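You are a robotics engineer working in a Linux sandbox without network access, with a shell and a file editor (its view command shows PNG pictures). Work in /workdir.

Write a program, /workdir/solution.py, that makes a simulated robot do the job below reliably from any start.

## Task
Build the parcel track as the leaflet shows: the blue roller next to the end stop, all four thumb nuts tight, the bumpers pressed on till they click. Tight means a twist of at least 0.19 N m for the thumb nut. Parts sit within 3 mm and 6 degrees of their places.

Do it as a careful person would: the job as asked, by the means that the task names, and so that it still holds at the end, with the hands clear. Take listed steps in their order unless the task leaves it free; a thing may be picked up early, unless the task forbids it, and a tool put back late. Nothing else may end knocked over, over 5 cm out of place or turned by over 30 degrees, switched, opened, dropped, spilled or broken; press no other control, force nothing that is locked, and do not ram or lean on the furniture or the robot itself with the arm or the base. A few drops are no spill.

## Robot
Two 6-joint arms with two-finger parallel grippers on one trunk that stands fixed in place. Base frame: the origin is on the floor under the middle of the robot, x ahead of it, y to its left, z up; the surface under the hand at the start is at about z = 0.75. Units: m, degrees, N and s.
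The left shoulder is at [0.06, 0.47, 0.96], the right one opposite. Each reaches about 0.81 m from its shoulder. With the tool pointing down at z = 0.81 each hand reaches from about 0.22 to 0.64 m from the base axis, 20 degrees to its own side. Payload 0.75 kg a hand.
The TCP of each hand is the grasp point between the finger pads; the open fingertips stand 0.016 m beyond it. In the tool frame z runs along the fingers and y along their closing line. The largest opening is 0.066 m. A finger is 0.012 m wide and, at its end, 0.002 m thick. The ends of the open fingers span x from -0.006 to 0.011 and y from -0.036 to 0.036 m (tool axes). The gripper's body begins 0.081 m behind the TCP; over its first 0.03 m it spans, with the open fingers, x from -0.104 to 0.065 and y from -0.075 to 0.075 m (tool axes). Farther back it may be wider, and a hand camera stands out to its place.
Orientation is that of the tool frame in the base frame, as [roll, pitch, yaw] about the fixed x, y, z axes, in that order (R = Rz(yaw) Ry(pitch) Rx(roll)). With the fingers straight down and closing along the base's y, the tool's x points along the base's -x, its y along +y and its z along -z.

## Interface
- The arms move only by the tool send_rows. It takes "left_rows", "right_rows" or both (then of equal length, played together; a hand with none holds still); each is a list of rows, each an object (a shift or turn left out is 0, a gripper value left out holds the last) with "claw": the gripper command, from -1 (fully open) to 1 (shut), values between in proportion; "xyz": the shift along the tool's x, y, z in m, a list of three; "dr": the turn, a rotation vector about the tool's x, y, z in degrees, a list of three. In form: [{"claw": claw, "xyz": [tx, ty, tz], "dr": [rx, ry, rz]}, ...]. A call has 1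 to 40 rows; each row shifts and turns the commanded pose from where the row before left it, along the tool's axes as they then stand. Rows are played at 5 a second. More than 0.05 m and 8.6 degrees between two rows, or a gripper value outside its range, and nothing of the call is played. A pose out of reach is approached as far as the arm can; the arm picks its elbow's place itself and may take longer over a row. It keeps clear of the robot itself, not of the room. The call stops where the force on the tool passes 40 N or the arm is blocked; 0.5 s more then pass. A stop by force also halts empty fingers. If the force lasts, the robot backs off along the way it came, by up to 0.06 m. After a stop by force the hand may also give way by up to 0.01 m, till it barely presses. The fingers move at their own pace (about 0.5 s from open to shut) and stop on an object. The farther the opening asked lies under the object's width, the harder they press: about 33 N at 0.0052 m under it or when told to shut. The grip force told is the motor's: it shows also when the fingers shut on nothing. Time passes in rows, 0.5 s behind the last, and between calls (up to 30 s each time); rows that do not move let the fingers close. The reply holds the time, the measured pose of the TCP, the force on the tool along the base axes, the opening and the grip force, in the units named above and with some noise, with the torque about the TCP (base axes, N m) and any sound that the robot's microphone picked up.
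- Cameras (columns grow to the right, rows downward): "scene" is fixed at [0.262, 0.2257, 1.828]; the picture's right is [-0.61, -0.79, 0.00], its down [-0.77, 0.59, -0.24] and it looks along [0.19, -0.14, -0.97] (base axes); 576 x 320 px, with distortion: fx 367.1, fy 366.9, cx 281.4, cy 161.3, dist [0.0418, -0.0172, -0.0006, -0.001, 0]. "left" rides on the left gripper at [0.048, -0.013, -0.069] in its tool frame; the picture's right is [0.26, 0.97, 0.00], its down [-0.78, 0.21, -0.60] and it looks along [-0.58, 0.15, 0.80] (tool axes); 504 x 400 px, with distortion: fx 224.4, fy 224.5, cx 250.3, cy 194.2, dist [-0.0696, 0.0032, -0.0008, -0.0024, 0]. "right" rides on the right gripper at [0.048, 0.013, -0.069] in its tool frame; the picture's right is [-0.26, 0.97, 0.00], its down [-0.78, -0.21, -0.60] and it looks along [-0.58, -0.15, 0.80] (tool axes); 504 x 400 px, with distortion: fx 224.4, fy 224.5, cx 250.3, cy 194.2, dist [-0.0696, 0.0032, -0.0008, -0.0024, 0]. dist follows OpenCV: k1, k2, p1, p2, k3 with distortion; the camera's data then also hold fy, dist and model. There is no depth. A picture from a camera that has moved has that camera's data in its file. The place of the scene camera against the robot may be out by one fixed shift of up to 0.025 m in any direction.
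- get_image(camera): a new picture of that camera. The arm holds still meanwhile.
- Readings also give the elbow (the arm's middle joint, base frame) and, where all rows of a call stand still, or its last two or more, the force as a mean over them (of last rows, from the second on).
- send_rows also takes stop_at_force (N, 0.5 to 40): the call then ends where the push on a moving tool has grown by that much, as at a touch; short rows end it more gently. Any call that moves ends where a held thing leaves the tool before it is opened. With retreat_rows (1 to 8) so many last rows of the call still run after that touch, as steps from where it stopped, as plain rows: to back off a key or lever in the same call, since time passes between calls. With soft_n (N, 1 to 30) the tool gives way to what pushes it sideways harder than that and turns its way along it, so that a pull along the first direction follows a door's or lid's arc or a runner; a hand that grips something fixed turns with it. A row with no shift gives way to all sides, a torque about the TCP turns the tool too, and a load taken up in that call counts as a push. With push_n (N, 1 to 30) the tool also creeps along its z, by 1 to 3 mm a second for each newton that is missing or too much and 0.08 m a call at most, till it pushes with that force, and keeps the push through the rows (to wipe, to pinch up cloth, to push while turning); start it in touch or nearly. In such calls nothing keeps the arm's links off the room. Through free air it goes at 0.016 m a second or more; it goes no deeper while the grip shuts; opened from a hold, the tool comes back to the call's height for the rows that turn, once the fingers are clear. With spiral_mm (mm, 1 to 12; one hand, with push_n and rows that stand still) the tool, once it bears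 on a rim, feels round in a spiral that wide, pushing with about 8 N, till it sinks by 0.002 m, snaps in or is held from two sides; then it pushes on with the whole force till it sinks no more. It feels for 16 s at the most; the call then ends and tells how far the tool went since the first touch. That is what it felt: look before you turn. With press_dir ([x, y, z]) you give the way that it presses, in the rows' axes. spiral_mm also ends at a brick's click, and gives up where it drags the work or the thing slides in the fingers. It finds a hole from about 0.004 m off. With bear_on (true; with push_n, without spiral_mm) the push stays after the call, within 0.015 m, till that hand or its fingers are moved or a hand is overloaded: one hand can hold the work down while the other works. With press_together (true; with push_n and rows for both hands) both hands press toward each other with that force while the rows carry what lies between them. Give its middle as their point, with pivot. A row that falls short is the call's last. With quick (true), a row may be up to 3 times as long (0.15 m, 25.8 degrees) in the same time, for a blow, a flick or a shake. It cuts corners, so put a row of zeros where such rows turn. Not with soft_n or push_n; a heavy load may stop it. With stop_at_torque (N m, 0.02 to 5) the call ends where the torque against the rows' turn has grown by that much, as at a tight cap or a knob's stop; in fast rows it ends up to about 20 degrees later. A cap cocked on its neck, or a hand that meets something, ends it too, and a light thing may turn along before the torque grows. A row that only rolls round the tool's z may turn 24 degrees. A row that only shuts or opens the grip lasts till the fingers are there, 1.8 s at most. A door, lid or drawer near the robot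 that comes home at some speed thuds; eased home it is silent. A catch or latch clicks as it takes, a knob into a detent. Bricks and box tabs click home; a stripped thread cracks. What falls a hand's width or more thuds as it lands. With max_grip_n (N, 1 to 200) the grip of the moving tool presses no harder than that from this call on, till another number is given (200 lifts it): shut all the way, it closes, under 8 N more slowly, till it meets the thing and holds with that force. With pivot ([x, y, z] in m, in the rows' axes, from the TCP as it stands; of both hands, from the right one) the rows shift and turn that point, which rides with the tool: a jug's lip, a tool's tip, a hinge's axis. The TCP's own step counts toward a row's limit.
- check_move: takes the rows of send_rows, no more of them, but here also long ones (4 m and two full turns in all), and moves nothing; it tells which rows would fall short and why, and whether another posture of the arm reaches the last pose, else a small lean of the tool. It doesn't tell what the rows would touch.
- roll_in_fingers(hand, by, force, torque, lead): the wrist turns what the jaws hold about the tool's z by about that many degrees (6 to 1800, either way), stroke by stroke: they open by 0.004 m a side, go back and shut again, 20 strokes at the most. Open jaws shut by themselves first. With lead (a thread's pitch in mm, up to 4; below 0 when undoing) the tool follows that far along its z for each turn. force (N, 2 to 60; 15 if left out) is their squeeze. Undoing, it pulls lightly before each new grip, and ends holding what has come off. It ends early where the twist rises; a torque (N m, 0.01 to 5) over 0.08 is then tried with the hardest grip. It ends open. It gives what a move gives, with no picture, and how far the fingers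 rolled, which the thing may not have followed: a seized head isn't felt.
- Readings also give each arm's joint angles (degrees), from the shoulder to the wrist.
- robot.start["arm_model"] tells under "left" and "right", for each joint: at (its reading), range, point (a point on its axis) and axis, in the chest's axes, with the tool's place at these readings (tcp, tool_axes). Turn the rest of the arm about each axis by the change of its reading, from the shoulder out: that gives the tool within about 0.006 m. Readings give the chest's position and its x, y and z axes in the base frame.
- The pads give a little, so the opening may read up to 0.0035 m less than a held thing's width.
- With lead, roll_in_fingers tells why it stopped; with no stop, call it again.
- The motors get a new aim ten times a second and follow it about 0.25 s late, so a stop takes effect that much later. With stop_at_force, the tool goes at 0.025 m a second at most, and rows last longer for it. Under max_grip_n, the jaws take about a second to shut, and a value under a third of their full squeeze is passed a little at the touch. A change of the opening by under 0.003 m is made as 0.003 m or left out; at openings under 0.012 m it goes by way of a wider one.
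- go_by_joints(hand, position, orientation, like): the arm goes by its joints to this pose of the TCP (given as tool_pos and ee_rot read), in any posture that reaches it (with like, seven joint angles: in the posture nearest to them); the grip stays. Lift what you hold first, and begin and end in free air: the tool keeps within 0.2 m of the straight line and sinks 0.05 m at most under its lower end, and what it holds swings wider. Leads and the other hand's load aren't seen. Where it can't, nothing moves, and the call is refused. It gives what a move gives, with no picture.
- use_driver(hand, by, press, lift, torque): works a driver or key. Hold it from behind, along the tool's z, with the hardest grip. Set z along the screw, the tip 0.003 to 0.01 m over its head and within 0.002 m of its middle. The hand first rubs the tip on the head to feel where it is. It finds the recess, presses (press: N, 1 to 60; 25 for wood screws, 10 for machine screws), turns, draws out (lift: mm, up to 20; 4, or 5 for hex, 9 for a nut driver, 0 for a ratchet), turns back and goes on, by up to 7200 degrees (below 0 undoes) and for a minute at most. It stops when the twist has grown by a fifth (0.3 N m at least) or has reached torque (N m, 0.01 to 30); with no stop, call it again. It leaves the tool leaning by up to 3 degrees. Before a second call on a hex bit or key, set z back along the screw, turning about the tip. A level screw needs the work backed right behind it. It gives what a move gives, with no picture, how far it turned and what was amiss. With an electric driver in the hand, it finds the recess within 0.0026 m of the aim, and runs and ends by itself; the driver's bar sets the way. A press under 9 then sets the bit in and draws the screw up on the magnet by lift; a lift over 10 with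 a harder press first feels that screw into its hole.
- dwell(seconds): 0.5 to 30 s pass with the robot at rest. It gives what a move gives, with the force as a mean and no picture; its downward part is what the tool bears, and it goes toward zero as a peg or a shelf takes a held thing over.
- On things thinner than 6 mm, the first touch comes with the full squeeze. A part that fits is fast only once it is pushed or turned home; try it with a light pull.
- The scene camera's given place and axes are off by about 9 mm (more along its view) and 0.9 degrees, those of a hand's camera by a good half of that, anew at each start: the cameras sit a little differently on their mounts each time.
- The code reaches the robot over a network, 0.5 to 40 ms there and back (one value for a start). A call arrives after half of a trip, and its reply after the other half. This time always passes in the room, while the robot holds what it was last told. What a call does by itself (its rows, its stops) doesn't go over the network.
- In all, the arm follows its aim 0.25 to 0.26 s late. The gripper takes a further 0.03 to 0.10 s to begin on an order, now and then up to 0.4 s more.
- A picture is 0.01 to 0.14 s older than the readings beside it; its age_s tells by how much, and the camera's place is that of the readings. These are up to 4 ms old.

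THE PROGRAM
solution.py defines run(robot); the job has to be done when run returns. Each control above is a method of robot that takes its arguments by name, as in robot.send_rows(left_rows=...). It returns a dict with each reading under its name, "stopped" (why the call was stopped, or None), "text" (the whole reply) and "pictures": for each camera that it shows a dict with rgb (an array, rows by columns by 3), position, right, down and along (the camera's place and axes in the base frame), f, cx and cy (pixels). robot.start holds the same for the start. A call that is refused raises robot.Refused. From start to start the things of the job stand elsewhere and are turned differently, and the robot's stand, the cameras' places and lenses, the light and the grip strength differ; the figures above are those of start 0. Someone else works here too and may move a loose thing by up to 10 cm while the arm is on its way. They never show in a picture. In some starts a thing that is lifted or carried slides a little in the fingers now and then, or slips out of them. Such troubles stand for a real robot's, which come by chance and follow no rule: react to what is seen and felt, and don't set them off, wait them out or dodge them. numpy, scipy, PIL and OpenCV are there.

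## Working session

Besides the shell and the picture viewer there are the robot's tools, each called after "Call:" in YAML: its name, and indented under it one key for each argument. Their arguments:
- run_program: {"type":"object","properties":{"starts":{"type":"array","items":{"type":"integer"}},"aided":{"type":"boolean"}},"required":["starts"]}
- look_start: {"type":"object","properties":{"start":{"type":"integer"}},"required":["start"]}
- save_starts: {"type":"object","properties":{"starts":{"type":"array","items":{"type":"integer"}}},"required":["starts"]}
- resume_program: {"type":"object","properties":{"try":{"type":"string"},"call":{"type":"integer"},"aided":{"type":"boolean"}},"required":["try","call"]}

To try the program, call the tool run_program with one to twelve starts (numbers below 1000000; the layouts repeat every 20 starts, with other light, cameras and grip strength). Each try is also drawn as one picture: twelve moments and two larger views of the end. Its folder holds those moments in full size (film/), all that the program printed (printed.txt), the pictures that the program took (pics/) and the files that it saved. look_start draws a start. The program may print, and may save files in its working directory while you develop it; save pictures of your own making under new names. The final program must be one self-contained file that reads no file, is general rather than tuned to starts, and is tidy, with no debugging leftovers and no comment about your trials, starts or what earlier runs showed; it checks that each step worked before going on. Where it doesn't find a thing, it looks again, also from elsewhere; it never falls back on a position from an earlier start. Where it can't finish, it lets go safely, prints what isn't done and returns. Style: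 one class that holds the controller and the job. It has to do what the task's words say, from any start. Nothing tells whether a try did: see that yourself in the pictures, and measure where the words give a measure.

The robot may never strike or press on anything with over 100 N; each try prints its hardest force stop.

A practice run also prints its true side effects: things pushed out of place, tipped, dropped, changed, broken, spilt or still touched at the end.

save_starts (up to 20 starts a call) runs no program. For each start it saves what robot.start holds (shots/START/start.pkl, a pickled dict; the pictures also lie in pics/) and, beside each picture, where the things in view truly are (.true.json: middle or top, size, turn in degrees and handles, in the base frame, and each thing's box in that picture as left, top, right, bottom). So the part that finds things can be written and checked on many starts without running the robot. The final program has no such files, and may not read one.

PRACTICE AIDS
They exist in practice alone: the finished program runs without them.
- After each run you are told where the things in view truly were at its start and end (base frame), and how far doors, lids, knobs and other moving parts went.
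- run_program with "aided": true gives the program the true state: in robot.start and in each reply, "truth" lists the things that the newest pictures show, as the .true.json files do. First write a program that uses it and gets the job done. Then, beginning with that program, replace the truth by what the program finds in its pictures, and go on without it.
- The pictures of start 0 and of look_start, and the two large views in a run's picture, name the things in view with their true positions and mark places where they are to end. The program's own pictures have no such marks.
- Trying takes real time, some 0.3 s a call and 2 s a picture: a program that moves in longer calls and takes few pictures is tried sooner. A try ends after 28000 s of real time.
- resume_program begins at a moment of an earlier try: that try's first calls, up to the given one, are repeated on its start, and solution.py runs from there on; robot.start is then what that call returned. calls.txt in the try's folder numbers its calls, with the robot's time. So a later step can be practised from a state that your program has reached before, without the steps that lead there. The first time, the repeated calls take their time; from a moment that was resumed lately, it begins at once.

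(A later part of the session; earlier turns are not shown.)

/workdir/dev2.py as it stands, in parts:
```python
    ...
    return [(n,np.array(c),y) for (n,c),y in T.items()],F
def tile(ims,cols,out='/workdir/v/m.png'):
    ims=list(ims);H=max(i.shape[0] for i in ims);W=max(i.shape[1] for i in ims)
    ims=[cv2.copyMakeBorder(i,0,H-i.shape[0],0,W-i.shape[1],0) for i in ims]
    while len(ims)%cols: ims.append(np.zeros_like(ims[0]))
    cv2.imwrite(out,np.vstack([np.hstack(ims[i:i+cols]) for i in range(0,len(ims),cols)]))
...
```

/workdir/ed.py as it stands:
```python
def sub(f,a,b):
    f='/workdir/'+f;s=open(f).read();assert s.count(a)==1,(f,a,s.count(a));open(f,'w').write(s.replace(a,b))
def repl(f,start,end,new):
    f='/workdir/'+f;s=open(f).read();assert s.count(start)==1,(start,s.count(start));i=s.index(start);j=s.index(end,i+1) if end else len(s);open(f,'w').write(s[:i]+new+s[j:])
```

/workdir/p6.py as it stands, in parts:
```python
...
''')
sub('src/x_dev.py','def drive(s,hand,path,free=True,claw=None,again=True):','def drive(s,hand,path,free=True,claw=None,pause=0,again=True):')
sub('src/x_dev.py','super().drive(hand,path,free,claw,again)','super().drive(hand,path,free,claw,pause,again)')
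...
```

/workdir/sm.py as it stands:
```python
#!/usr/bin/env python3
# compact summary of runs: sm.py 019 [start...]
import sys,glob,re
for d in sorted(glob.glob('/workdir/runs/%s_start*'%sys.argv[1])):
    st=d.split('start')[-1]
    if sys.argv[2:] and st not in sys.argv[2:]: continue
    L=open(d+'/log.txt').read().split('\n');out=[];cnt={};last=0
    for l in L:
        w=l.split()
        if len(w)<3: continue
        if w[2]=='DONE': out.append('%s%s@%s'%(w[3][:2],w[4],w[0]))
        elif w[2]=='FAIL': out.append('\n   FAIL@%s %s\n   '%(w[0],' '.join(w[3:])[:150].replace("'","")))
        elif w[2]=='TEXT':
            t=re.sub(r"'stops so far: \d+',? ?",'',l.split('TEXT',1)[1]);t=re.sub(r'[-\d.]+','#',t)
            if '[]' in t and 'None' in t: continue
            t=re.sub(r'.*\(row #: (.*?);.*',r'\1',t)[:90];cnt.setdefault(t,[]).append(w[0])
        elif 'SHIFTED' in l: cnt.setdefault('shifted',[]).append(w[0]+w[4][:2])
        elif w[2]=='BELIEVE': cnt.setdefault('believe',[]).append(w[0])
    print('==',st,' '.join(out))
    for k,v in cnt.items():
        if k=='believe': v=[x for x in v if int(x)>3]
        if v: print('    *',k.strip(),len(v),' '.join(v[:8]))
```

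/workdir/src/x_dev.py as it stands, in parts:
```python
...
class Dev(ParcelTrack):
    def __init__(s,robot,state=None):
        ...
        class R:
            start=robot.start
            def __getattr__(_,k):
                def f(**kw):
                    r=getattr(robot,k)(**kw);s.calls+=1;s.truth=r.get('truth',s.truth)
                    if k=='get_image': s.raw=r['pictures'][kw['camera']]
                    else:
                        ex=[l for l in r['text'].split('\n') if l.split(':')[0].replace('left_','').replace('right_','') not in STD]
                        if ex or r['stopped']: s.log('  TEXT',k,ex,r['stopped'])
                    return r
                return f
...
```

Call:
run_program:
  starts: [41,42,45,53,44,46,48,47,50,55,56,52]
  aided: true

```text
start 41: the program ran to its end; ended at 765 s after 428 calls; force stops 0; side effects: rt nut10 is still touched; picture: runs/021_start41/film.png
truly, at the start (base frame, m): steel roller middle [0.549, 0.245, 0.771], turned 0.0 degrees; steel roller middle [0.345, 0.245, 0.771], turned 0.0 degrees; steel roller middle [0.6, 0.245, 0.771], turned 0.0 degrees; steel roller middle [0.396, 0.245, 0.771], turned 0.0 degrees; steel roller middle [0.651, 0.245, 0.771], turned 0.0 degrees; steel roller middle [0.498, 0.245, 0.771], turned 0.0 degrees; brake roller middle [0.447, 0.245, 0.771], turned 0.0 degrees; end stop middle [0.5, -0.48, 0.789], turned -90.0 degrees; side guide middle [0.422, -0.1, 0.765], turned -90.0 degrees; side guide middle [0.337, -0.092, 0.765], turned 97.0 degrees; entry bumper middle [0.615, -0.35, 0.769], turned -90.0 degrees; thumb nut middle [0.53, -0.35, 0.767], turned -90.0 degrees; thumb nut middle [0.53, -0.412, 0.767], turned -90.0 degrees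; entry bumper middle [0.615, -0.412, 0.769], turned -90.0 degrees; thumb nut middle [0.455, -0.35, 0.767], turned -90.0 degrees; thumb nut middle [0.426, -0.443, 0.767], turned 25.0 degrees
truly, at the end (base frame, m): steel roller middle [0.562, -0.09, 0.796], turned -90.0 degrees; steel roller middle [0.56, 0.002, 0.796], turned -90.0 degrees; steel roller middle [0.563, -0.135, 0.796], turned 90.0 degrees; steel roller middle [0.563, -0.044, 0.796], turned -90.0 degrees; steel roller middle [0.563, -0.181, 0.796], turned 90.0 degrees; steel roller middle [0.563, 0.048, 0.796], turned -90.0 degrees; brake roller middle [0.561, -0.228, 0.796], turned 90.0 degrees; end stop middle [0.561, -0.272, 0.809], turned -90.0 degrees; side guide middle [0.637, -0.091, 0.811], turned -90.0 degrees; side guide middle [0.485, -0.089, 0.811], turned 90.0 degrees; entry bumper middle [0.616, -0.35, 0.769], turned -90.0 degrees; thumb nut middle [0.531, -0.35, 0.767], turned -90.0 degrees; thumb nut middle [0.631, -0.208, 0.849], turned -83.0 degrees; thumb nut middle [0.427, -0.443, 0.767], turned 25.0 degrees; track frame middle [0.562, -0.09, 0.792], turned -90.0 degrees; track kit board middle [0.501, -0.09, 0.769], turned -90.0 degrees
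TypeError: catching classes that do not inherit from BaseException is not allowed

start 42: the program ran to its end; ended at 893 s after 429 calls; force stops 0; side effects: none; picture: runs/021_start42/film.png
truly, at the start (base frame, m): steel roller middle [0.599, 0.295, 0.771], turned 0.0 degrees; steel roller middle [0.395, 0.295, 0.771], turned 0.0 degrees; steel roller middle [0.65, 0.295, 0.771], turned 0.0 degrees; steel roller middle [0.446, 0.295, 0.771], turned 0.0 degrees; steel roller middle [0.701, 0.295, 0.771], turned 0.0 degrees; steel roller middle [0.548, 0.295, 0.771], turned 0.0 degrees; brake roller middle [0.497, 0.295, 0.771], turned 0.0 degrees; end stop middle [0.55, -0.43, 0.789], turned -90.0 degrees; side guide middle [0.472, -0.05, 0.765], turned -90.0 degrees; side guide middle [0.416, -0.03, 0.765], turned -90.0 degrees; entry bumper middle [0.665, -0.3, 0.769], turned -90.0 degrees; thumb nut middle [0.58, -0.3, 0.767], turned -90.0 degrees; thumb nut middle [0.58, -0.362, 0.767], turned -90.0 degrees; entry bumper middle [0.665, -0.362, 0.769], turned -90.0 degrees; thumb nut middle [0.505, -0.3, 0.767], turned -90.0 degrees; thumb nut middle [0.489, -0.384, 0.767], turned -19.0 degrees
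truly, at the end (base frame, m): steel roller middle [0.612, -0.04, 0.796], turned -90.0 degrees; steel roller middle [0.612, 0.052, 0.796], turned -90.0 degrees; steel roller middle [0.612, -0.087, 0.796], turned -90.0 degrees; steel roller middle [0.612, 0.006, 0.796], turned -90.0 degrees; steel roller middle [0.612, -0.132, 0.796], turned -90.0 degrees; steel roller middle [0.612, 0.098, 0.796], turned -90.0 degrees; brake roller middle [0.611, -0.178, 0.796], turned -90.0 degrees; end stop middle [0.617, -0.277, 0.779], turned -70.0 degrees; side guide middle [0.687, -0.04, 0.811], turned -90.0 degrees; side guide middle [0.533, -0.041, 0.811], turned -90.0 degrees; entry bumper middle [0.663, -0.307, 0.769], turned -90.0 degrees; thumb nut middle [0.58, -0.3, 0.767], turned -90.0 degrees; thumb nut middle [0.58, -0.362, 0.767], turned -90.0 degrees; thumb nut middle [0.686, -0.155, 0.827], turned -7.0 degrees; thumb nut middle [0.489, -0.384, 0.767], turned -19.0 degrees; track frame middle [0.61, -0.04, 0.792], turned -90.0 degrees
TypeError: catching classes that do not inherit from BaseException is not allowed

start 45: the program ran to its end; ended at 1881 s after 864 calls; force stops 1, the hardest at 40 N; side effects: rt bumper0 is still touched; picture: runs/021_start45/film.png
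truly, at the start (base frame, m): steel roller middle [0.599, 0.345, 0.771], turned 0.0 degrees; steel roller middle [0.395, 0.345, 0.771], turned 0.0 degrees; steel roller middle [0.65, 0.345, 0.771], turned 0.0 degrees; steel roller middle [0.446, 0.345, 0.771], turned 0.0 degrees; steel roller middle [0.701, 0.345, 0.771], turned 0.0 degrees; steel roller middle [0.548, 0.345, 0.771], turned 0.0 degrees; brake roller middle [0.497, 0.345, 0.771], turned 0.0 degrees; end stop middle [0.55, -0.38, 0.789], turned -90.0 degrees; side guide middle [0.472, 0.0, 0.765], turned -90.0 degrees; side guide middle [0.416, 0.02, 0.765], turned -90.0 degrees; entry bumper middle [0.665, -0.25, 0.769], turned -90.0 degrees; thumb nut middle [0.58, -0.25, 0.767], turned -90.0 degrees; thumb nut middle [0.58, -0.312, 0.767], turned -90.0 degrees; entry bumper middle [0.665, -0.312, 0.769], turned -90.0 degrees; thumb nut middle [0.505, -0.25, 0.767], turned -90.0 degrees; thumb nut middle [0.452, -0.327, 0.767], turned -167.0 degrees
truly, at the end (base frame, m): steel roller middle [0.609, 0.149, 0.796], turned -90.0 degrees; steel roller middle [0.609, 0.057, 0.796], turned -90.0 degrees; steel roller middle [0.607, -0.035, 0.796], turned -90.0 degrees; steel roller middle [0.609, 0.011, 0.796], turned -90.0 degrees; steel roller middle [0.61, -0.08, 0.796], turned -90.0 degrees; steel roller middle [0.609, 0.103, 0.796], turned -90.0 degrees; brake roller middle [0.61, -0.126, 0.796], turned -90.0 degrees; end stop middle [0.608, -0.171, 0.809], turned -90.0 degrees; side guide middle [0.685, 0.012, 0.811], turned -90.0 degrees; side guide middle [0.532, 0.01, 0.811], turned -90.0 degrees; entry bumper middle [0.683, 0.195, 0.817], turned -103.0 degrees; thumb nut middle [0.532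, -0.104, 0.827], turned -5.0 degrees; thumb nut middle [0.532, 0.126, 0.827], turned 26.0 degrees; entry bumper middle [0.665, -0.312, 0.769], turned -90.0 degrees; thumb nut middle [0.684, -0.104, 0.827], turned -173.0 degrees; thumb nut middle [0.684, 0.126, 0.827], turned -44.0 degrees
TypeError: catching classes that do not inherit from BaseException is not allowed

start 53: the program ran to its end; ended at 515 s after 271 calls; force stops 0; side effects: none; picture: runs/021_start53/film.png
truly, at the start (base frame, m): steel roller middle [0.599, 0.395, 0.771], turned 0.0 degrees; steel roller middle [0.395, 0.395, 0.771], turned 0.0 degrees; steel roller middle [0.65, 0.395, 0.771], turned 0.0 degrees; steel roller middle [0.446, 0.395, 0.771], turned 0.0 degrees; steel roller middle [0.701, 0.395, 0.771], turned 0.0 degrees; steel roller middle [0.548, 0.395, 0.771], turned 0.0 degrees; brake roller middle [0.497, 0.395, 0.771], turned 0.0 degrees; end stop middle [0.55, -0.33, 0.789], turned -90.0 degrees; side guide middle [0.472, 0.05, 0.765], turned -90.0 degrees; side guide middle [0.388, 0.122, 0.765], turned 96.0 degrees; entry bumper middle [0.665, -0.2, 0.769], turned -90.0 degrees; thumb nut middle [0.58, -0.2, 0.767], turned -90.0 degrees; thumb nut middle [0.58, -0.262, 0.767], turned -90.0 degrees; entry bumper middle [0.665, -0.262, 0.769], turned -90.0 degrees; thumb nut middle [0.505, -0.2, 0.767], turned -90.0 degrees; thumb nut middle [0.412, -0.281, 0.767], turned 45.0 degrees
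truly, at the end (base frame, m): steel roller middle [0.611, 0.151, 0.796], turned -90.0 degrees; steel roller middle [0.612, 0.06, 0.796], turned -90.0 degrees; steel roller middle [0.612, 0.197, 0.796], turned -90.0 degrees; steel roller middle [0.612, 0.013, 0.796], turned -90.0 degrees; steel roller middle [0.612, -0.032, 0.796], turned -90.0 degrees; steel roller middle [0.612, 0.106, 0.796], turned -90.0 degrees; brake roller middle [0.612, -0.078, 0.796], turned -90.0 degrees; end stop middle [0.611, -0.122, 0.809], turned -90.0 degrees; side guide middle [0.687, 0.061, 0.811], turned -90.0 degrees; side guide middle [0.388, 0.121, 0.765], turned 97.0 degrees; entry bumper middle [0.665, -0.2, 0.769], turned -90.0 degrees; thumb nut middle [0.58, -0.2, 0.767], turned -90.0 degrees; thumb nut middle [0.58, -0.262, 0.767], turned -90.0 degrees; entry bumper middle [0.665, -0.262, 0.769], turned -90.0 degrees; thumb nut middle [0.505, -0.2, 0.767], turned -90.0 degrees; thumb nut middle [0.412, -0.281, 0.767], turned 45.0 degrees
TypeError: catching classes that do not inherit from BaseException is not allowed

start 44: the program ran to its end; ended at 534 s after 329 calls; force stops 0; side effects: rt guide1 is still touched; picture: runs/021_start44/film.png
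truly, at the start (base frame, m): steel roller middle [0.499, 0.345, 0.771], turned 0.0 degrees; steel roller middle [0.295, 0.345, 0.771], turned 0.0 degrees; steel roller middle [0.55, 0.345, 0.771], turned 0.0 degrees; steel roller middle [0.346, 0.345, 0.771], turned 0.0 degrees; steel roller middle [0.601, 0.345, 0.771], turned 0.0 degrees; steel roller middle [0.448, 0.345, 0.771], turned 0.0 degrees; brake roller middle [0.397, 0.345, 0.771], turned 0.0 degrees; end stop middle [0.45, -0.38, 0.789], turned -90.0 degrees; side guide middle [0.372, 0.0, 0.765], turned -90.0 degrees; side guide middle [0.316, 0.02, 0.765], turned -90.0 degrees; entry bumper middle [0.565, -0.25, 0.769], turned -90.0 degrees; thumb nut middle [0.48, -0.25, 0.767], turned -90.0 degrees; thumb nut middle [0.48, -0.312, 0.767], turned -90.0 degrees; entry bumper middle [0.562, -0.3, 0.769], turned 101.0 degrees; thumb nut middle [0.405, -0.25, 0.767], turned -90.0 degrees; thumb nut middle [0.335, -0.327, 0.767], turned -102.0 degrees
truly, at the end (base frame, m): steel roller middle [0.511, 0.056, 0.796], turned -90.0 degrees; steel roller middle [0.512, -0.036, 0.796], turned -90.0 degrees; steel roller middle [0.511, 0.101, 0.796], turned -90.0 degrees; steel roller middle [0.51, -0.082, 0.796], turned -90.0 degrees; steel roller middle [0.511, 0.147, 0.796], turned -90.0 degrees; steel roller middle [0.511, 0.01, 0.796], turned -90.0 degrees; brake roller middle [0.512, -0.128, 0.796], turned -90.0 degrees; end stop middle [0.511, -0.172, 0.809], turned -90.0 degrees; side guide middle [0.587, 0.009, 0.811], turned -90.0 degrees; side guide middle [0.435, 0.002, 0.84], turned -91.0 degrees; entry bumper middle [0.565, -0.25, 0.769], turned -90.0 degrees; thumb nut middle [0.48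, -0.25, 0.767], turned -90.0 degrees; thumb nut middle [0.48, -0.312, 0.767], turned -90.0 degrees; entry bumper middle [0.562, -0.3, 0.769], turned 101.0 degrees; thumb nut middle [0.405, -0.25, 0.767], turned -90.0 degrees; thumb nut middle [0.335, -0.327, 0.767], turned -102.0 degrees
TypeError: catching classes that do not inherit from BaseException is not allowed

start 46: the program ran to its end; ended at 193 s after 110 calls; force stops 0; side effects: rt roller5 is still touched; picture: runs/021_start46/film.png
truly, at the start (base frame, m): steel roller middle [0.499, 0.395, 0.771], turned 0.0 degrees; steel roller middle [0.295, 0.395, 0.771], turned 0.0 degrees; steel roller middle [0.55, 0.395, 0.771], turned 0.0 degrees; steel roller middle [0.346, 0.395, 0.771], turned 0.0 degrees; steel roller middle [0.601, 0.395, 0.771], turned 0.0 degrees; steel roller middle [0.448, 0.395, 0.771], turned 0.0 degrees; brake roller middle [0.397, 0.395, 0.771], turned 0.0 degrees; end stop middle [0.45, -0.33, 0.789], turned -90.0 degrees; side guide middle [0.372, 0.05, 0.765], turned -90.0 degrees; side guide middle [0.316, 0.07, 0.765], turned -90.0 degrees; entry bumper middle [0.565, -0.2, 0.769], turned -90.0 degrees; thumb nut middle [0.48, -0.2, 0.767], turned -90.0 degrees; thumb nut middle [0.48, -0.262, 0.767], turned -90.0 degrees; entry bumper middle [0.565, -0.262, 0.769], turned -90.0 degrees; thumb nut middle [0.405, -0.2, 0.767], turned -90.0 degrees; thumb nut middle [0.315, -0.275, 0.767], turned -66.0 degrees
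truly, at the end (base frame, m): steel roller middle [0.499, 0.395, 0.771], turned 0.0 degrees; steel roller middle [0.511, 0.014, 0.796], turned -90.0 degrees; steel roller middle [0.55, 0.395, 0.771], turned 0.0 degrees; steel roller middle [0.511, -0.032, 0.796], turned -90.0 degrees; steel roller middle [0.601, 0.395, 0.771], turned 0.0 degrees; steel roller middle [0.515, 0.06, 0.807], turned -41.0 degrees; brake roller middle [0.397, 0.395, 0.771], turned 0.0 degrees; end stop middle [0.45, -0.33, 0.789], turned -90.0 degrees; side guide middle [0.372, 0.05, 0.765], turned -90.0 degrees; side guide middle [0.316, 0.07, 0.765], turned -90.0 degrees; entry bumper middle [0.565, -0.2, 0.769], turned -90.0 degrees; thumb nut middle [0.48, -0.2, 0.767], turned -90.0 degrees; thumb nut middle [0.48, -0.262, 0.767], turned -90.0 degrees; entry bumper middle [0.565, -0.262, 0.769], turned -90.0 degrees; thumb nut middle [0.405, -0.2, 0.767], turned -90.0 degrees; thumb nut middle [0.315, -0.275, 0.767], turned -66.0 degrees
TypeError: catching classes that do not inherit from BaseException is not allowed

start 48: the program ran to its end; ended at 1614 s after 683 calls; force stops 0; side effects: none; picture: runs/021_start48/film.png
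truly, at the start (base frame, m): steel roller middle [0.499, 0.295, 0.771], turned 0.0 degrees; steel roller middle [0.295, 0.295, 0.771], turned 0.0 degrees; steel roller middle [0.55, 0.295, 0.771], turned 0.0 degrees; steel roller middle [0.346, 0.295, 0.771], turned 0.0 degrees; steel roller middle [0.601, 0.295, 0.771], turned 0.0 degrees; steel roller middle [0.448, 0.295, 0.771], turned 0.0 degrees; brake roller middle [0.397, 0.295, 0.771], turned 0.0 degrees; end stop middle [0.45, -0.43, 0.789], turned -90.0 degrees; side guide middle [0.372, -0.05, 0.765], turned -90.0 degrees; side guide middle [0.314, 0.014, 0.765], turned -88.0 degrees; entry bumper middle [0.565, -0.3, 0.769], turned -90.0 degrees; thumb nut middle [0.48, -0.3, 0.767], turned -90.0 degrees; thumb nut middle [0.484, -0.389, 0.767], turned 141.0 degrees; entry bumper middle [0.565, -0.362, 0.769], turned -90.0 degrees; thumb nut middle [0.405, -0.3, 0.767], turned -90.0 degrees; thumb nut middle [0.405, -0.362, 0.767], turned -90.0 degrees
truly, at the end (base frame, m): steel roller middle [0.51, 0.052, 0.796], turned -90.0 degrees; steel roller middle [0.511, -0.039, 0.796], turned -90.0 degrees; steel roller middle [0.509, 0.098, 0.796], turned -90.0 degrees; steel roller middle [0.511, -0.085, 0.796], turned -90.0 degrees; steel roller middle [0.511, -0.131, 0.796], turned 90.0 degrees; steel roller middle [0.511, 0.007, 0.796], turned -90.0 degrees; brake roller middle [0.511, -0.177, 0.796], turned 90.0 degrees; end stop middle [0.509, -0.221, 0.809], turned -90.0 degrees; side guide middle [0.585, -0.038, 0.811], turned -90.0 degrees; side guide middle [0.434, -0.038, 0.811], turned -90.0 degrees; entry bumper middle [0.585, 0.145, 0.815], turned -98.0 degrees; thumb nut middle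 [0.433, -0.154, 0.827], turned -9.0 degrees; thumb nut middle [0.433, 0.076, 0.827], turned -74.0 degrees; entry bumper middle [0.433, 0.145, 0.815], turned -63.0 degrees; thumb nut middle [0.585, -0.154, 0.827], turned 37.0 degrees; thumb nut middle [0.585, 0.076, 0.827], turned -7.0 degrees
all done

start 47: the program ran to its end; ended at 75 s after 36 calls; force stops 0; side effects: none; picture: runs/021_start47/film.png
truly, at the start (base frame, m): steel roller middle [0.449, 0.295, 0.771], turned 0.0 degrees; steel roller middle [0.245, 0.295, 0.771], turned 0.0 degrees; steel roller middle [0.5, 0.295, 0.771], turned 0.0 degrees; steel roller middle [0.296, 0.295, 0.771], turned 0.0 degrees; steel roller middle [0.551, 0.295, 0.771], turned 0.0 degrees; steel roller middle [0.398, 0.295, 0.771], turned 0.0 degrees; brake roller middle [0.347, 0.295, 0.771], turned 0.0 degrees; end stop middle [0.4, -0.43, 0.789], turned -90.0 degrees; side guide middle [0.322, -0.05, 0.765], turned -90.0 degrees; side guide middle [0.234, -0.07, 0.765], turned -83.0 degrees; entry bumper middle [0.515, -0.3, 0.769], turned -90.0 degrees; thumb nut middle [0.43, -0.3, 0.767], turned -90.0 degrees; thumb nut middle [0.432, -0.385, 0.767], turned 170.0 degrees; entry bumper middle [0.515, -0.362, 0.769], turned -90.0 degrees; thumb nut middle [0.355, -0.3, 0.767], turned -90.0 degrees; thumb nut middle [0.321, -0.382, 0.767], turned 34.0 degrees
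truly, at the end (base frame, m): steel roller middle [0.449, 0.295, 0.771], turned 0.0 degrees; steel roller middle [0.245, 0.295, 0.771], turned 0.0 degrees; steel roller middle [0.5, 0.295, 0.771], turned 0.0 degrees; steel roller middle [0.296, 0.295, 0.771], turned 0.0 degrees; steel roller middle [0.551, 0.295, 0.771], turned 0.0 degrees; steel roller middle [0.398, 0.295, 0.771], turned 0.0 degrees; brake roller middle [0.347, 0.295, 0.771], turned 0.0 degrees; end stop middle [0.4, -0.43, 0.789], turned -90.0 degrees; side guide middle [0.322, -0.05, 0.765], turned -90.0 degrees; side guide middle [0.234, -0.07, 0.765], turned -83.0 degrees; entry bumper middle [0.515, -0.3, 0.769], turned -90.0 degrees; thumb nut middle [0.43, -0.3, 0.767], turned -90.0 degrees; thumb nut middle [0.432, -0.385, 0.767], turned 170.0 degrees; entry bumper middle [0.515, -0.362, 0.769], turned -90.0 degrees; thumb nut middle [0.355, -0.3, 0.767], turned -90.0 degrees; thumb nut middle [0.321, -0.382, 0.767], turned 34.0 degrees
TypeError: catching classes that do not inherit from BaseException is not allowed

start 50: the program ran to its end; ended at 541 s after 335 calls; force stops 0; side effects: rt guide0 is still touched; picture: runs/021_start50/film.png
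truly, at the start (base frame, m): steel roller middle [0.449, 0.395, 0.771], turned 0.0 degrees; steel roller middle [0.245, 0.395, 0.771], turned 0.0 degrees; steel roller middle [0.5, 0.395, 0.771], turned 0.0 degrees; steel roller middle [0.296, 0.395, 0.771], turned 0.0 degrees; steel roller middle [0.551, 0.395, 0.771], turned 0.0 degrees; steel roller middle [0.398, 0.395, 0.771], turned 0.0 degrees; brake roller middle [0.347, 0.395, 0.771], turned 0.0 degrees; end stop middle [0.4, -0.33, 0.789], turned -90.0 degrees; side guide middle [0.322, 0.05, 0.765], turned -90.0 degrees; side guide middle [0.247, 0.03, 0.765], turned -88.0 degrees; entry bumper middle [0.515, -0.2, 0.769], turned -90.0 degrees; thumb nut middle [0.43, -0.2, 0.767], turned -90.0 degrees; thumb nut middle [0.43, -0.262, 0.767], turned -90.0 degrees; entry bumper middle [0.518, -0.31, 0.769], turned 176.0 degrees; thumb nut middle [0.355, -0.2, 0.767], turned -90.0 degrees; thumb nut middle [0.272, -0.288, 0.767], turned 25.0 degrees
truly, at the end (base frame, m): steel roller middle [0.461, 0.106, 0.796], turned -90.0 degrees; steel roller middle [0.462, 0.014, 0.796], turned -90.0 degrees; steel roller middle [0.461, 0.151, 0.796], turned -90.0 degrees; steel roller middle [0.461, -0.033, 0.796], turned -90.0 degrees; steel roller middle [0.461, 0.198, 0.796], turned -90.0 degrees; steel roller middle [0.462, 0.059, 0.796], turned -90.0 degrees; brake roller middle [0.462, -0.078, 0.796], turned -90.0 degrees; end stop middle [0.46, -0.122, 0.809], turned -90.0 degrees; side guide middle [0.535, 0.056, 0.838], turned -90.0 degrees; side guide middle [0.247, 0.03, 0.765], turned -88.0 degrees; entry bumper middle [0.515, -0.2, 0.769], turned -90.0 degrees; thumb nut middle [0.43, -0.2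, 0.767], turned -90.0 degrees; thumb nut middle [0.43, -0.262, 0.767], turned -90.0 degrees; entry bumper middle [0.518, -0.31, 0.769], turned 176.0 degrees; thumb nut middle [0.355, -0.2, 0.767], turned -90.0 degrees; thumb nut middle [0.272, -0.288, 0.767], turned 25.0 degrees
TypeError: catching classes that do not inherit from BaseException is not allowed

start 55: the program ran to its end; ended at 1062 s after 555 calls; force stops 1, the hardest at 40 N; side effects: rt nut00 is still touched; picture: runs/021_start55/film.png
truly, at the start (base frame, m): steel roller middle [0.599, 0.395, 0.771], turned 0.0 degrees; steel roller middle [0.395, 0.395, 0.771], turned 0.0 degrees; steel roller middle [0.65, 0.395, 0.771], turned 0.0 degrees; steel roller middle [0.446, 0.395, 0.771], turned 0.0 degrees; steel roller middle [0.701, 0.395, 0.771], turned 0.0 degrees; steel roller middle [0.548, 0.395, 0.771], turned 0.0 degrees; brake roller middle [0.497, 0.395, 0.771], turned 0.0 degrees; end stop middle [0.55, -0.33, 0.789], turned -90.0 degrees; side guide middle [0.472, 0.05, 0.765], turned -90.0 degrees; side guide middle [0.388, -0.057, 0.765], turned 96.0 degrees; entry bumper middle [0.665, -0.2, 0.769], turned -90.0 degrees; thumb nut middle [0.58, -0.2, 0.767], turned -90.0 degrees; thumb nut middle [0.58, -0.262, 0.767], turned -90.0 degrees; entry bumper middle [0.665, -0.262, 0.769], turned -90.0 degrees; thumb nut middle [0.505, -0.2, 0.767], turned -90.0 degrees; thumb nut middle [0.47, -0.277, 0.767], turned -32.0 degrees
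truly, at the end (base frame, m): steel roller middle [0.612, 0.152, 0.796], turned -90.0 degrees; steel roller middle [0.611, 0.061, 0.796], turned -90.0 degrees; steel roller middle [0.611, 0.198, 0.796], turned -90.0 degrees; steel roller middle [0.612, 0.014, 0.796], turned -90.0 degrees; steel roller middle [0.611, -0.032, 0.796], turned -90.0 degrees; steel roller middle [0.612, 0.107, 0.796], turned -90.0 degrees; brake roller middle [0.611, -0.078, 0.796], turned 90.0 degrees; end stop middle [0.611, -0.121, 0.809], turned -90.0 degrees; side guide middle [0.687, 0.061, 0.811], turned -90.0 degrees; side guide middle [0.535, 0.06, 0.811], turned 90.0 degrees; thumb nut middle [0.534, -0.055, 0.833], turned -43.0 degrees; entry bumper middle [0.666, -0.261, 0.769], turned -90.0 degrees; thumb nut middle [0.686, -0.055, 0.827], turned 150.0 degrees; thumb nut middle [0.471, -0.277, 0.767], turned -32.0 degrees; track kit board middle [0.551, 0.061, 0.769], turned -90.0 degrees; track frame middle [0.61, 0.06, 0.792], turned -90.0 degrees
TypeError: catching classes that do not inherit from BaseException is not allowed

start 56: the program ran to its end; ended at 986 s after 454 calls; force stops 0; side effects: none; picture: runs/021_start56/film.png
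truly, at the start (base frame, m): steel roller middle [0.549, 0.395, 0.771], turned 0.0 degrees; steel roller middle [0.345, 0.395, 0.771], turned 0.0 degrees; steel roller middle [0.6, 0.395, 0.771], turned 0.0 degrees; steel roller middle [0.396, 0.395, 0.771], turned 0.0 degrees; steel roller middle [0.651, 0.395, 0.771], turned 0.0 degrees; steel roller middle [0.498, 0.395, 0.771], turned 0.0 degrees; brake roller middle [0.447, 0.395, 0.771], turned 0.0 degrees; end stop middle [0.5, -0.33, 0.789], turned -90.0 degrees; side guide middle [0.422, 0.05, 0.765], turned -90.0 degrees; side guide middle [0.366, 0.07, 0.765], turned -90.0 degrees; entry bumper middle [0.615, -0.2, 0.769], turned -90.0 degrees; thumb nut middle [0.53, -0.2, 0.767], turned -90.0 degrees; thumb nut middle [0.53, -0.262, 0.767], turned -90.0 degrees; entry bumper middle [0.615, -0.262, 0.769], turned -90.0 degrees; thumb nut middle [0.455, -0.2, 0.767], turned -90.0 degrees; thumb nut middle [0.455, -0.262, 0.767], turned -90.0 degrees
truly, at the end (base frame, m): steel roller middle [0.562, 0.106, 0.796], turned -90.0 degrees; steel roller middle [0.562, 0.014, 0.796], turned -90.0 degrees; steel roller middle [0.561, 0.152, 0.796], turned -90.0 degrees; steel roller middle [0.562, -0.032, 0.796], turned -90.0 degrees; steel roller middle [0.561, 0.199, 0.796], turned -90.0 degrees; steel roller middle [0.562, 0.061, 0.796], turned -90.0 degrees; brake roller middle [0.562, -0.077, 0.796], turned -90.0 degrees; end stop middle [0.561, -0.121, 0.809], turned -90.0 degrees; side guide middle [0.638, 0.061, 0.811], turned -90.0 degrees; side guide middle [0.484, 0.059, 0.811], turned -90.0 degrees; entry bumper middle [0.616, -0.2, 0.769], turned -90.0 degrees; thumb nut middle [0.485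, -0.055, 0.827], turned -4.0 degrees; thumb nut middle [0.531, -0.262, 0.767], turned -90.0 degrees; entry bumper middle [0.616, -0.262, 0.769], turned -90.0 degrees; thumb nut middle [0.637, -0.055, 0.827], turned 6.0 degrees; thumb nut middle [0.384, -0.2, 0.767], turned -88.0 degrees
TypeError: catching classes that do not inherit from BaseException is not allowed

start 52: the program ran to its end; ended at 329 s after 175 calls; force stops 0; side effects: none; picture: runs/021_start52/film.png
truly, at the start (base frame, m): steel roller middle [0.449, 0.295, 0.771], turned 0.0 degrees; steel roller middle [0.245, 0.295, 0.771], turned 0.0 degrees; steel roller middle [0.5, 0.295, 0.771], turned 0.0 degrees; steel roller middle [0.296, 0.295, 0.771], turned 0.0 degrees; steel roller middle [0.551, 0.295, 0.771], turned 0.0 degrees; steel roller middle [0.398, 0.295, 0.771], turned 0.0 degrees; brake roller middle [0.347, 0.295, 0.771], turned 0.0 degrees; end stop middle [0.4, -0.43, 0.789], turned -90.0 degrees; side guide middle [0.322, -0.05, 0.765], turned -90.0 degrees; side guide middle [0.236, -0.093, 0.765], turned -84.0 degrees; entry bumper middle [0.515, -0.3, 0.769], turned -90.0 degrees; thumb nut middle [0.43, -0.3, 0.767], turned -90.0 degrees; thumb nut middle [0.433, -0.371, 0.767], turned 6.0 degrees; entry bumper middle [0.515, -0.362, 0.769], turned -90.0 degrees; thumb nut middle [0.355, -0.3, 0.767], turned -90.0 degrees; thumb nut middle [0.269, -0.405, 0.767], turned 175.0 degrees
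truly, at the end (base frame, m): steel roller middle [0.461, 0.005, 0.796], turned -90.0 degrees; steel roller middle [0.462, -0.087, 0.796], turned -90.0 degrees; steel roller middle [0.462, 0.051, 0.796], turned -90.0 degrees; steel roller middle [0.462, -0.132, 0.796], turned -90.0 degrees; steel roller middle [0.551, 0.295, 0.771], turned 0.0 degrees; steel roller middle [0.461, -0.041, 0.796], turned -90.0 degrees; brake roller middle [0.347, 0.295, 0.771], turned 0.0 degrees; end stop middle [0.4, -0.43, 0.789], turned -90.0 degrees; side guide middle [0.322, -0.05, 0.765], turned -90.0 degrees; side guide middle [0.236, -0.093, 0.765], turned -84.0 degrees; entry bumper middle [0.515, -0.3, 0.769], turned -90.0 degrees; thumb nut middle [0.43, -0.3, 0.767], turned -90.0 degrees; thumb nut middle [0.433, -0.371, 0.767], turned 6.0 degrees; entry bumper middle [0.515, -0.362, 0.769], turned -90.0 degrees; thumb nut middle [0.355, -0.3, 0.767], turned -90.0 degrees; thumb nut middle [0.269, -0.405, 0.767], turned 175.0 degrees
TypeError: catching classes that do not inherit from BaseException is not allowed
```

```bash
cd /workdir && python3 - <<'EOF'
from ed import *
sub('src/x_dev.py',"            start=robot.start\n","            start=robot.start;Refused=robot.Refused\n")
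EOF
./sm.py 021
```

```text
== 41 st1@56 st6@75 st2@93 st4@125 st3@157 st5@192 bl1@307 st1@339 gu1@383 gu2@415 
   FAIL@428 11 nut the right arm cannot reach there [fit_nut, start_nut, line_up, glide, line, reach]
   
    * shifted 6 104st 120st 225bl 283bl 297bl 428nu
    * believe 9 299 308 309 311 340 352 416 426
== 42 st1@53 st6@70 st2@87 st4@127 st3@161 st5@204 bl1@244 st1@263 gu1@294 gu2@311 nu2@426 
   FAIL@429 12 nut nut 1 is not where it was [fit_nut, take, pick, seize]
   
    * shifted 2 217bl 234bl
== 44 st2@59 st6@78 st1@100 st3@119 st4@141 st5@161 bl1@193 st1@214 gu1@249 
   FAIL@329 10 guide guide 2 does not go into its place [fit_long, thread]
   
    * shifted 4 117st 139st 172bl 260gu
== 45 st2@55 st6@83 st1@102 st3@119 st4@175 st5@214 bl1@251 st1@291 gu1@323 gu2@366 nu4@511 nu3@595 nu2@732 nu1@826 
   FAIL@864 15 bumper the left arm was stopped: stopped in row 3 (left hand): the force on the tool passed its limit at 40 N (the readings are from after the stop
   
    * shifted 4 50st 150st 154st 203st
    * believe 3 393 394 864
    * send_rows ['stops so far: #, the hardest at # N', 'stopped in row # (left hand): the forc 1 864
== 46 st2@53 st5@72 
   FAIL@110 3 steel the left arm cannot reach there [fit_long, thread, glide, line, reach]
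   
    * shifted 2 82st 110st
== 47 
   FAIL@36 1 steel neither hand can bring steel 1 to its place [fit_long, fetch]
   
== 48 st1@53 st6@73 st2@96 st4@121 st3@140 st5@170 bl1@205 st1@222 gu1@239 gu2@262 nu2@343 nu3@419 nu1@519 nu4@610 bu1@645 bu2@681
    * shifted 2 151st 234gu
    * send_rows ['heard: snap'] None 2 641 677
== 50 st3@54 st1@78 st2@97 st5@122 st6@141 st4@161 bl1@208 st1@239 
   FAIL@335 9 guide guide 1 does not go into its place [fit_long, thread]
   
    * shifted 5 76st 95st 109st 120st 139st
    * believe 2 282 284
== 52 st2@77 st1@105 st3@127 st4@150 st6@172 
   FAIL@175 6 steel steel 5 is not where it was [fit_long, fetch, pick, seize]
   
    * shifted 5 48st 115st 125st 148st 170st
== 53 st1@60 st6@84 st2@102 st4@119 st5@137 st3@167 bl1@215 st1@233 gu1@264 
   FAIL@271 10 guide the left arm was stopped: stopped in row 6 (left hand): the held thing left the tool; the commanded pose is now the measured one [fit_long,
   
    * send_rows ['stopped in row # (left hand): the held thing left the tool; the commanded pos 1 271
    * believe 1 271
== 55 st1@57 st6@80 st2@97 st5@120 st4@139 st3@187 bl1@232 st1@257 gu1@294 gu2@318 nu1@538 
   FAIL@555 12 nut the right arm was stopped: stopped in row 4 (right hand): the force on the tool passed its limit at 40 N (the readings are from after the stop)
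   
    * shifted 2 316gu 321nu
    * send_rows ['stops so far: #, the hardest at # N', 'stopped in row # (right hand): the for 1 555
    * believe 1 555
== 56 st1@63 st6@81 st2@98 st4@116 st5@135 st3@156 bl1@185 st1@203 gu1@242 gu2@267 nu4@373 nu2@451 
   FAIL@454 13 nut nut 3 is not where it was [fit_nut, take, pick, seize]
   
```

```bash
cd /workdir && cat lg.sh; ./lg.sh 021_start41 295 310 170 | cut -c1-190
```

```text
#!/bin/bash
# lg.sh run from to : compact log between call numbers
awk -v a=$2 -v b=$3 '$1+0>=a && $1+0<=b' runs/$1/log.txt | grep -vE "> (plan|travel|height_over|jaws|relax|park)" | sed -E 's/ \[[-0-9. ]+\] \[[-01 ]+\] F/ F/; s/ +/ /g; s/ [0-9.]+s$//' | cut -c1-${4:-150}
295 556 drive r 1 [0.1 -2.1 -1.1|-0.2 0.2 -0.4] F [-3.1, -1.9, -6.2]
296 558 drive r 4 [-0.2 -0.7 0.8|0.2 0.3 1.5] F [-3.2, -2.6, 8.7]
297 558 v070 r frame ok 0.71 180 [0.6 0.1 -0.1|0.0 -0.1 0.1] far 1.3
297 558 v070 r blue 1 ok 0.67 152 [1.0 -0.3 1.3|0.2 -3.5 -0.9] far 1.1 SHIFTED [4.1 8.4 0.1]
297 558 height_over 9.6
298 561 drive r 4 [2.7 -1.5 0.9|0.2 -0.6 0.3] F [-17.1, -5.2, -2.1]
299 562 BELIEVE right [-0.2 -0.1 -1. 0. -0.6 -0.4]
300 564 drive r 5 [-0.4 -0.5 1.5|-0.1 0.1 -0.2] F [0.3, -0.4, 3.7]
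300 564 drive r 2 [-0.4 -0.5 1.5|-0.1 0.1 -0.2] F [0.3, -0.4, 3.7]
301 566 drive r 4 [0.5 0.7 0.3|0.3 -0.5 -0.1] F [5.6, 1.7, 3.3]
302 566 v071 r frame ok 0.74 193 [0.5 -0.2 -0.4|-0.0 -0.1 0.0] far 0.7
302 566 v071 r blue 1 ok 0.59 154 [0.1 0.1 -0.8|1.4 2.4 0.3] far 2.3 [3.9 7.9 0.7]
302 566 height_over 5.5
303 568 drive r 4 [-0.6 0.1 1.2|-0.0 0.1 0.1] F [17.5, 7.6, -1.2]
303 568 > release right blue 1 frame
304 569 op 0.0248 33.2 F [17.0, 10.4, 1.4] [-0.09, 0.3, -0.05] at [ 0.5507 -0.2205 0.8038]
305 571 op 0.0338 0.0 F [10.3, 4.4, -0.2] [-0.01, 0.17, 0.04] at [ 0.5511 -0.2205 0.8034]
306 573 drive r 6 [-0.1 -4.0 0.7|-0.3 0.4 -0.2] F [5.5, 2.0, -4.6]
306 573 > confirm right blue 1
307 573 v072 r frame ok 0.68 245 [0.5 0.5 0.2|0.1 -0.1 0.0] far 1.1
307 573 v072 r blue 1 ok 0.70 146 [-1.1 -0.5 0.6|-0.0 -0.0 0.1] far 1.3 [4.5 7.3 0.5]
307 573 DONE blue 1 {'centre': [0.561, -0.228, 0.796], 'yaw': 90.0, 'tilt': 90, 'foot_top_z': [0.782, 0.809]}
307 573 CHECKPOINT 07
307 573 STEP 8 stop [ 0. -0.182 0.005] 0
307 573 > fit_long stop 1
307 573 > fetch stop 1
307 573 plan 0.0 grasp [ 2. 0. 29.] tool z [ 0. 0. -1.] q [-1. 31. 94. -1. 58. -1.]
307 573 > pick right stop 1
307 573 > seize right stop 1
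308 577 BELIEVE right [-0.9 -0.6 -0.5 -1.2 0.8 -0.2]
309 579 BELIEVE right [ 1.3 0.5 -0. -0.1 -0.5 0.4]
309 579 drive r 5 [0.7 10.5 -4.0|-0.1 0.0 0.9] F [1.6, 0.5, 3.1]
309 579 drive r 14 [0.7 10.5 -4.0|-0.1 0.0 0.9] F [1.6, 0.5, 3.1]
310 579 v073 r frame ok 0.85 51 [0.2 0.1 0.2|0.0 0.0 -0.0] far 0.1
310 579 v073 r stop 1 ok 0.93 118 [-0.2 0.8 -0.5|-0.3 0.1 0.9] far 1.9 [ 9.1 5.1 -0. ]
310 579 > grip right stop 1
```

```bash
cd /workdir && ./lg.sh 021_start41 416 429 170 | cut -c1-190; ./lg.sh 021_start46 73 111 150 | cut -c1-150 | grep -v "frame ok"
```

```text
416 746 BELIEVE right [ 0.5 -1. 2.1 -1.9 -1.3 1.7]
417 748 drive r 5 [-1.5 -0.3 -0.9|-0.0 0.1 -0.0] F [-4.8, -0.5, 2.1]
417 748 drive r 21 [-1.5 -0.3 -0.9|-0.0 0.1 -0.0] F [-4.8, -0.5, 2.1]
418 748 v090 r frame ok 0.52 99 [0.1 1.0 2.0|0.1 -0.1 0.0] far 1.0
418 748 v090 r nut 3 ok 0.88 87 [0.8 -0.2 0.6|-0.0 -0.1 0.1] far 1.4 [6. 5.4 0.2]
418 748 > grip right nut 3
419 750 drive r 2 [-0.4 -0.7 0.7|0.0 0.0 -0.3] F [-3.9, 0.4, 2.8]
420 752 drive r 5 [-2.0 2.5 0.4|0.2 0.4 0.2] F [-4.3, -0.3, 3.6]
421 753 drive r 1 [-1.3 2.2 0.3|0.2 0.3 0.1] F [-4.3, 0.4, 2.4]
422 754 drive r 1 [-1.3 0.6 -1.0|0.2 0.4 -0.1] F [-4.8, -0.1, 1.8]
423 755 drive r 1 [0.4 -0.5 -0.8|-0.2 -0.0 -0.3] F [0.9, -0.6, -4.9]
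424 756 op 0.0244 33.2 F [2.3, 0.6, 0.4] [-0.03, 0.03, 0.03] at [ 0.4627 -0.3467 0.7794]
425 758 drive r 4 [1.0 -1.6 0.5|-0.0 -0.2 -0.4] F [1.0, 0.2, -4.9]
425 758 > start_nut right nut 3
425 758 > line_up right nut 3 0.0095
426 763 BELIEVE right [ -0.5 6. -13.3 0.5 4.7 2.5]
427 765 BELIEVE right [-0.1 -0.2 1.4 -0.3 0.3 0.1]
427 765 drive r 5 [-4.2 -2.9 -6.7|-0.7 1.3 -0.0] F [-0.8, -0.6, -2.7]
427 765 drive r 21 [-4.2 -2.9 -6.7|-0.7 1.3 -0.0] F [-0.8, -0.6, -2.7]
428 765 v091 r frame ok 0.40 45 [2.4 1.9 2.7|0.4 -0.4 -0.1] far 1.6
428 765 v091 r nut 3 ok 0.70 69 [0.2 0.4 2.1|18.1 -2.7 -0.5] far 2.3 SHIFTED [ 4.6 9.1 -1.8]
428 765 FAIL 11 nut the right arm cannot reach there ['fit_nut', 'start_nut', 'line_up', 'glide', 'line', 'reach']
428 765 Traceback (most recent call last):
428 765 left offset [ 1.65 0.24 0.06 -2.11 1.97 -4.22 -0. -0. 0. 0. 0.01 0. ] base [1.7 1.4 1.0|0.1 -0.2 0.1] mount [-3.1 0.0 -2.8|0.2 0.0 -0.1]
428 765 right offset [ 0.75 0.36 -0.07 0.43 -2.72 0.78 -0.01 0.08 0.15 -0.22 0.29 -0.01] base [-0.6 -2.1 1.2|0.1 -0.2 0.0] mount [4.6 5.3 -4.1|-0.0 0.1 0.4]
428 765 frame [564.3 -82.2 803.9|0.0 -0.0 0.8]
73 149 drive l 22 [0.2 -0.3 0.1|-0.3 -0.1 -0.1] F [8.6, -0.6, -4.2]
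74 149 v026 l steel 1 ok 0.64 89 [0.5 -2.0 -0.5|-0.1 -0.0 0.6] far 0.7 [ 4.8 3.1 -0.1]
74 149 > grip left steel 1
75 152 drive l 2 [0.7 0.6 0.8|-0.1 0.1 0.2] F [1.3, 0.3, 2.9]
76 153 drive l 5 [0.1 0.1 -0.7|-0.1 0.2 0.3] F [0.9, 0.4, 2.8]
77 155 op 0.0249 26.5 F [2.6, 1.2, 6.8] [0.14, 0.21, -0.06] at [0.4529 0.3973 0.7792]
78 156 drive l 4 [-2.3 -0.9 -2.5|0.2 0.3 -0.1] F [1.0, 0.6, -6.5]
78 156 > thread left steel 1 0.012 0.005
78 156 > line_up left steel 1 0.012
79 164 drive l 31 [-0.9 -0.6 -0.3|0.0 -0.0 -0.2] F [-0.8, 0.3, 1.0]
80 164 v027 l steel 1 ok 0.56 76 [-0.0 0.1 0.9|0.0 -1.2 -0.2] far 1.1 [9.7 4.8 1. ]
81 166 drive l 3 [0.1 0.5 -0.8|0.1 0.2 0.1] F [-11.4, 8.8, 0.7]
82 166 v028 l steel 1 ok 0.68 87 [-5.0 -0.0 -0.1|0.0 -0.0 -0.0] far 1.0 SHIFTED [4.9 5.3 0.9]
83 167 drive l 2 [-1.6 -0.2 -0.4|0.2 0.3 -0.1] F [-13.2, 10.5, -0.9]
84 168 drive l 1 [-1.6 -0.2 -0.4|0.2 0.2 -0.1] F [-9.1, 7.9, 0.3]
85 169 drive l 1 [-1.6 -0.4 -0.4|0.1 0.2 -0.1] F [-9.3, 7.5, -1.4]
86 170 drive l 1 [-1.6 -0.5 -0.5|0.1 0.2 -0.1] F [-13.2, 10.1, -0.5]
87 171 drive l 1 [-1.7 -3.1 0.5|-0.3 0.0 -0.2] F [3.8, -5.0, -4.0]
88 172 drive l 1 [-1.7 -2.4 0.7|-0.1 0.1 -0.2] F [12.3, -11.4, -4.1]
89 172 v029 l steel 1 ok 0.59 78 [-0.1 0.0 0.0|-0.0 -0.1 0.0] far 0.3 [4.1 5.5 0.7]
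90 173 drive l 1 [-2.0 0.7 -3.9|0.5 0.4 -0.3] F [-9.0, 6.8, -1.1]
91 174 drive l 1 [-2.0 -0.2 -3.6|0.2 0.4 0.2] F [10.2, -9.4, -3.9]
92 175 drive l 1 [-1.8 -1.9 -0.8|-0.1 0.3 -0.0] F [2.2, -4.3, -4.7]
93 176 drive l 1 [-1.9 -2.4 -0.6|0.1 0.1 -0.3] F [12.6, -12.8, -4.2]
94 177 drive l 1 [-1.8 -2.3 -0.5|0.1 0.0 -0.5] F [11.5, -12.6, -4.1]
95 178 drive l 1 [-1.8 -2.2 -0.4|0.0 0.1 -0.5] F [8.7, -10.6, -5.0]
96 179 drive l 1 [-1.8 -2.4 0.9|-0.0 0.1 -0.3] F [9.8, -10.8, -4.0]
97 180 drive l 1 [-1.8 -2.3 1.2|-0.0 0.1 -0.3] F [6.8, -8.8, -4.4]
98 181 drive l 1 [-1.7 -1.9 0.1|-0.0 0.0 -0.4] F [11.3, -11.9, -2.6]
99 182 drive l 1 [-1.7 -2.4 -0.0|-0.2 0.1 -0.0] F [-17.0, 10.5, 0.2]
100 183 drive l 1 [-1.9 -2.3 -0.6|-0.2 0.1 -0.2] F [10.8, -12.4, -3.7]
101 184 drive l 4 [-2.0 -3.1 7.5|-0.3 -0.4 -0.8] F [-8.0, 4.1, 9.8]
102 184 v030 l frame NO 0.43 12 [-0.1 0.0 -0.1|-0.0 0.0 0.0] far 0.2
102 184 v030 l steel 1 ok 0.57 80 [-0.1 -0.0 -0.2|0.1 -1.6 0.2] far 0.9 [5. 5.8 0.3]
102 184 height_over 13.1
103 186 drive l 3 [0.6 1.6 1.0|-0.2 -0.0 -0.0] F [-11.8, 8.7, -1.4]
104 188 drive l 2 [2.5 1.9 -0.6|-0.1 -0.6 -0.2] F [-6.9, 5.2, 1.4]
105 188 drive l 1 [2.4 1.9 1.0|0.1 -0.1 0.3] F [-11.3, 9.2, -0.7]
106 189 drive l 1 [1.8 1.7 -0.7|-0.1 -0.1 0.3] F [9.0, -7.5, -4.6]
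107 190 drive l 1 [0.9 1.6 -0.0|-0.1 0.1 0.4] F [1.0, -0.4, -6.8]
108 191 drive l 1 [1.0 1.6 0.6|-0.0 0.1 0.2] F [-9.7, 8.2, -0.2]
109 193 drive l 4 [1.7 -0.0 8.0|-0.2 -0.5 -0.4] F [-1.3, 0.3, 10.4]
110 193 v031 l frame NO 0.26 8 [0.1 0.2 0.0|0.0 -0.0 0.0] far 0.2
110 193 v031 l steel 1 ok 0.57 84 [-0.4 -0.0 -1.4|0.4 -9.8 0.6] far 1.5 SHIFTED [ 4.1 5.2 -1.4]
110 193 height_over 24.4
110 193 FAIL 3 steel the left arm cannot reach there ['fit_long', 'thread', 'glide', 'line', 'reach']
110 193 Traceback (most recent call last):
110 193 left offset [ 0.15 0.13 -0.15 1.47 -0.72 2.14 -0. -0. -0.01 -0.04 0.01 -0.05] base [0.3 0.1 0.9|0.2 -0.0 0.0] mount [-4.5 -0.4 0.2|-0.2 0.5 -0
110 193 right offset [ 0.7 0.5 -0.5 -0.72 -3.21 4.57 -0. 0. -0. -0.01 -0. 0. ] base [-0.5 0.2 -0.0|-0.1 -0.2 0.0] mount [-1.5 -0.6 -2.1|-0.4 0.2 0.1]
110 193 frame [517.9 64.5 804.1|0.0 0.0 0.5]
```

```bash
cd /workdir && cat > mo.py <<'EOF'
#!/usr/bin/env python3
# mo.py scale cols run_start:n,n,n ...
import sys,cv2,numpy as np
sc=float(sys.argv[1]);cols=int(sys.argv[2]);ims=[]
for a in sys.argv[3:]:
    d,ns=a.split(':');r,st=d.split('_')
    for n in ns.split(','):
        im=cv2.imread(f'/workdir/runs/{r}_start{st}/v{int(n):03d}.jpg');im=cv2.resize(im,(int(1008*sc),int(800*sc)) if im.shape[1]==1008 else (int(1008*sc),int(560*sc)),interpolation=cv2.INTER_AREA)
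        im=np.pad(im,((0,int(800*sc)-im.shape[0]),(0,0),(0,0)));cv2.putText(im,st+':'+n,(5,18),0,.6,(0,255,255),2);ims.append(im)
while len(ims)%cols: ims.append(ims[0]*0)
cv2.imwrite('/workdir/v/m.png',np.vstack([np.hstack(ims[i:i+cols]) for i in range(0,len(ims),cols)]))
EOF
chmod +x mo.py; ./mo.py 0.65 2 021_46:27,29,30,31; grep -E "^(7[2-3]) .*plan " runs/021_start46/log.txt | cut -c1-150
```

```text
72 143 > plan left steel 1
72 143   plan 0.5 grasp [1. 0. 9.] tool z [-0.   -0.17 -0.98] q [ -5.  28. 110. -16.  43.  93.]
72 143 > plan right steel 1
```

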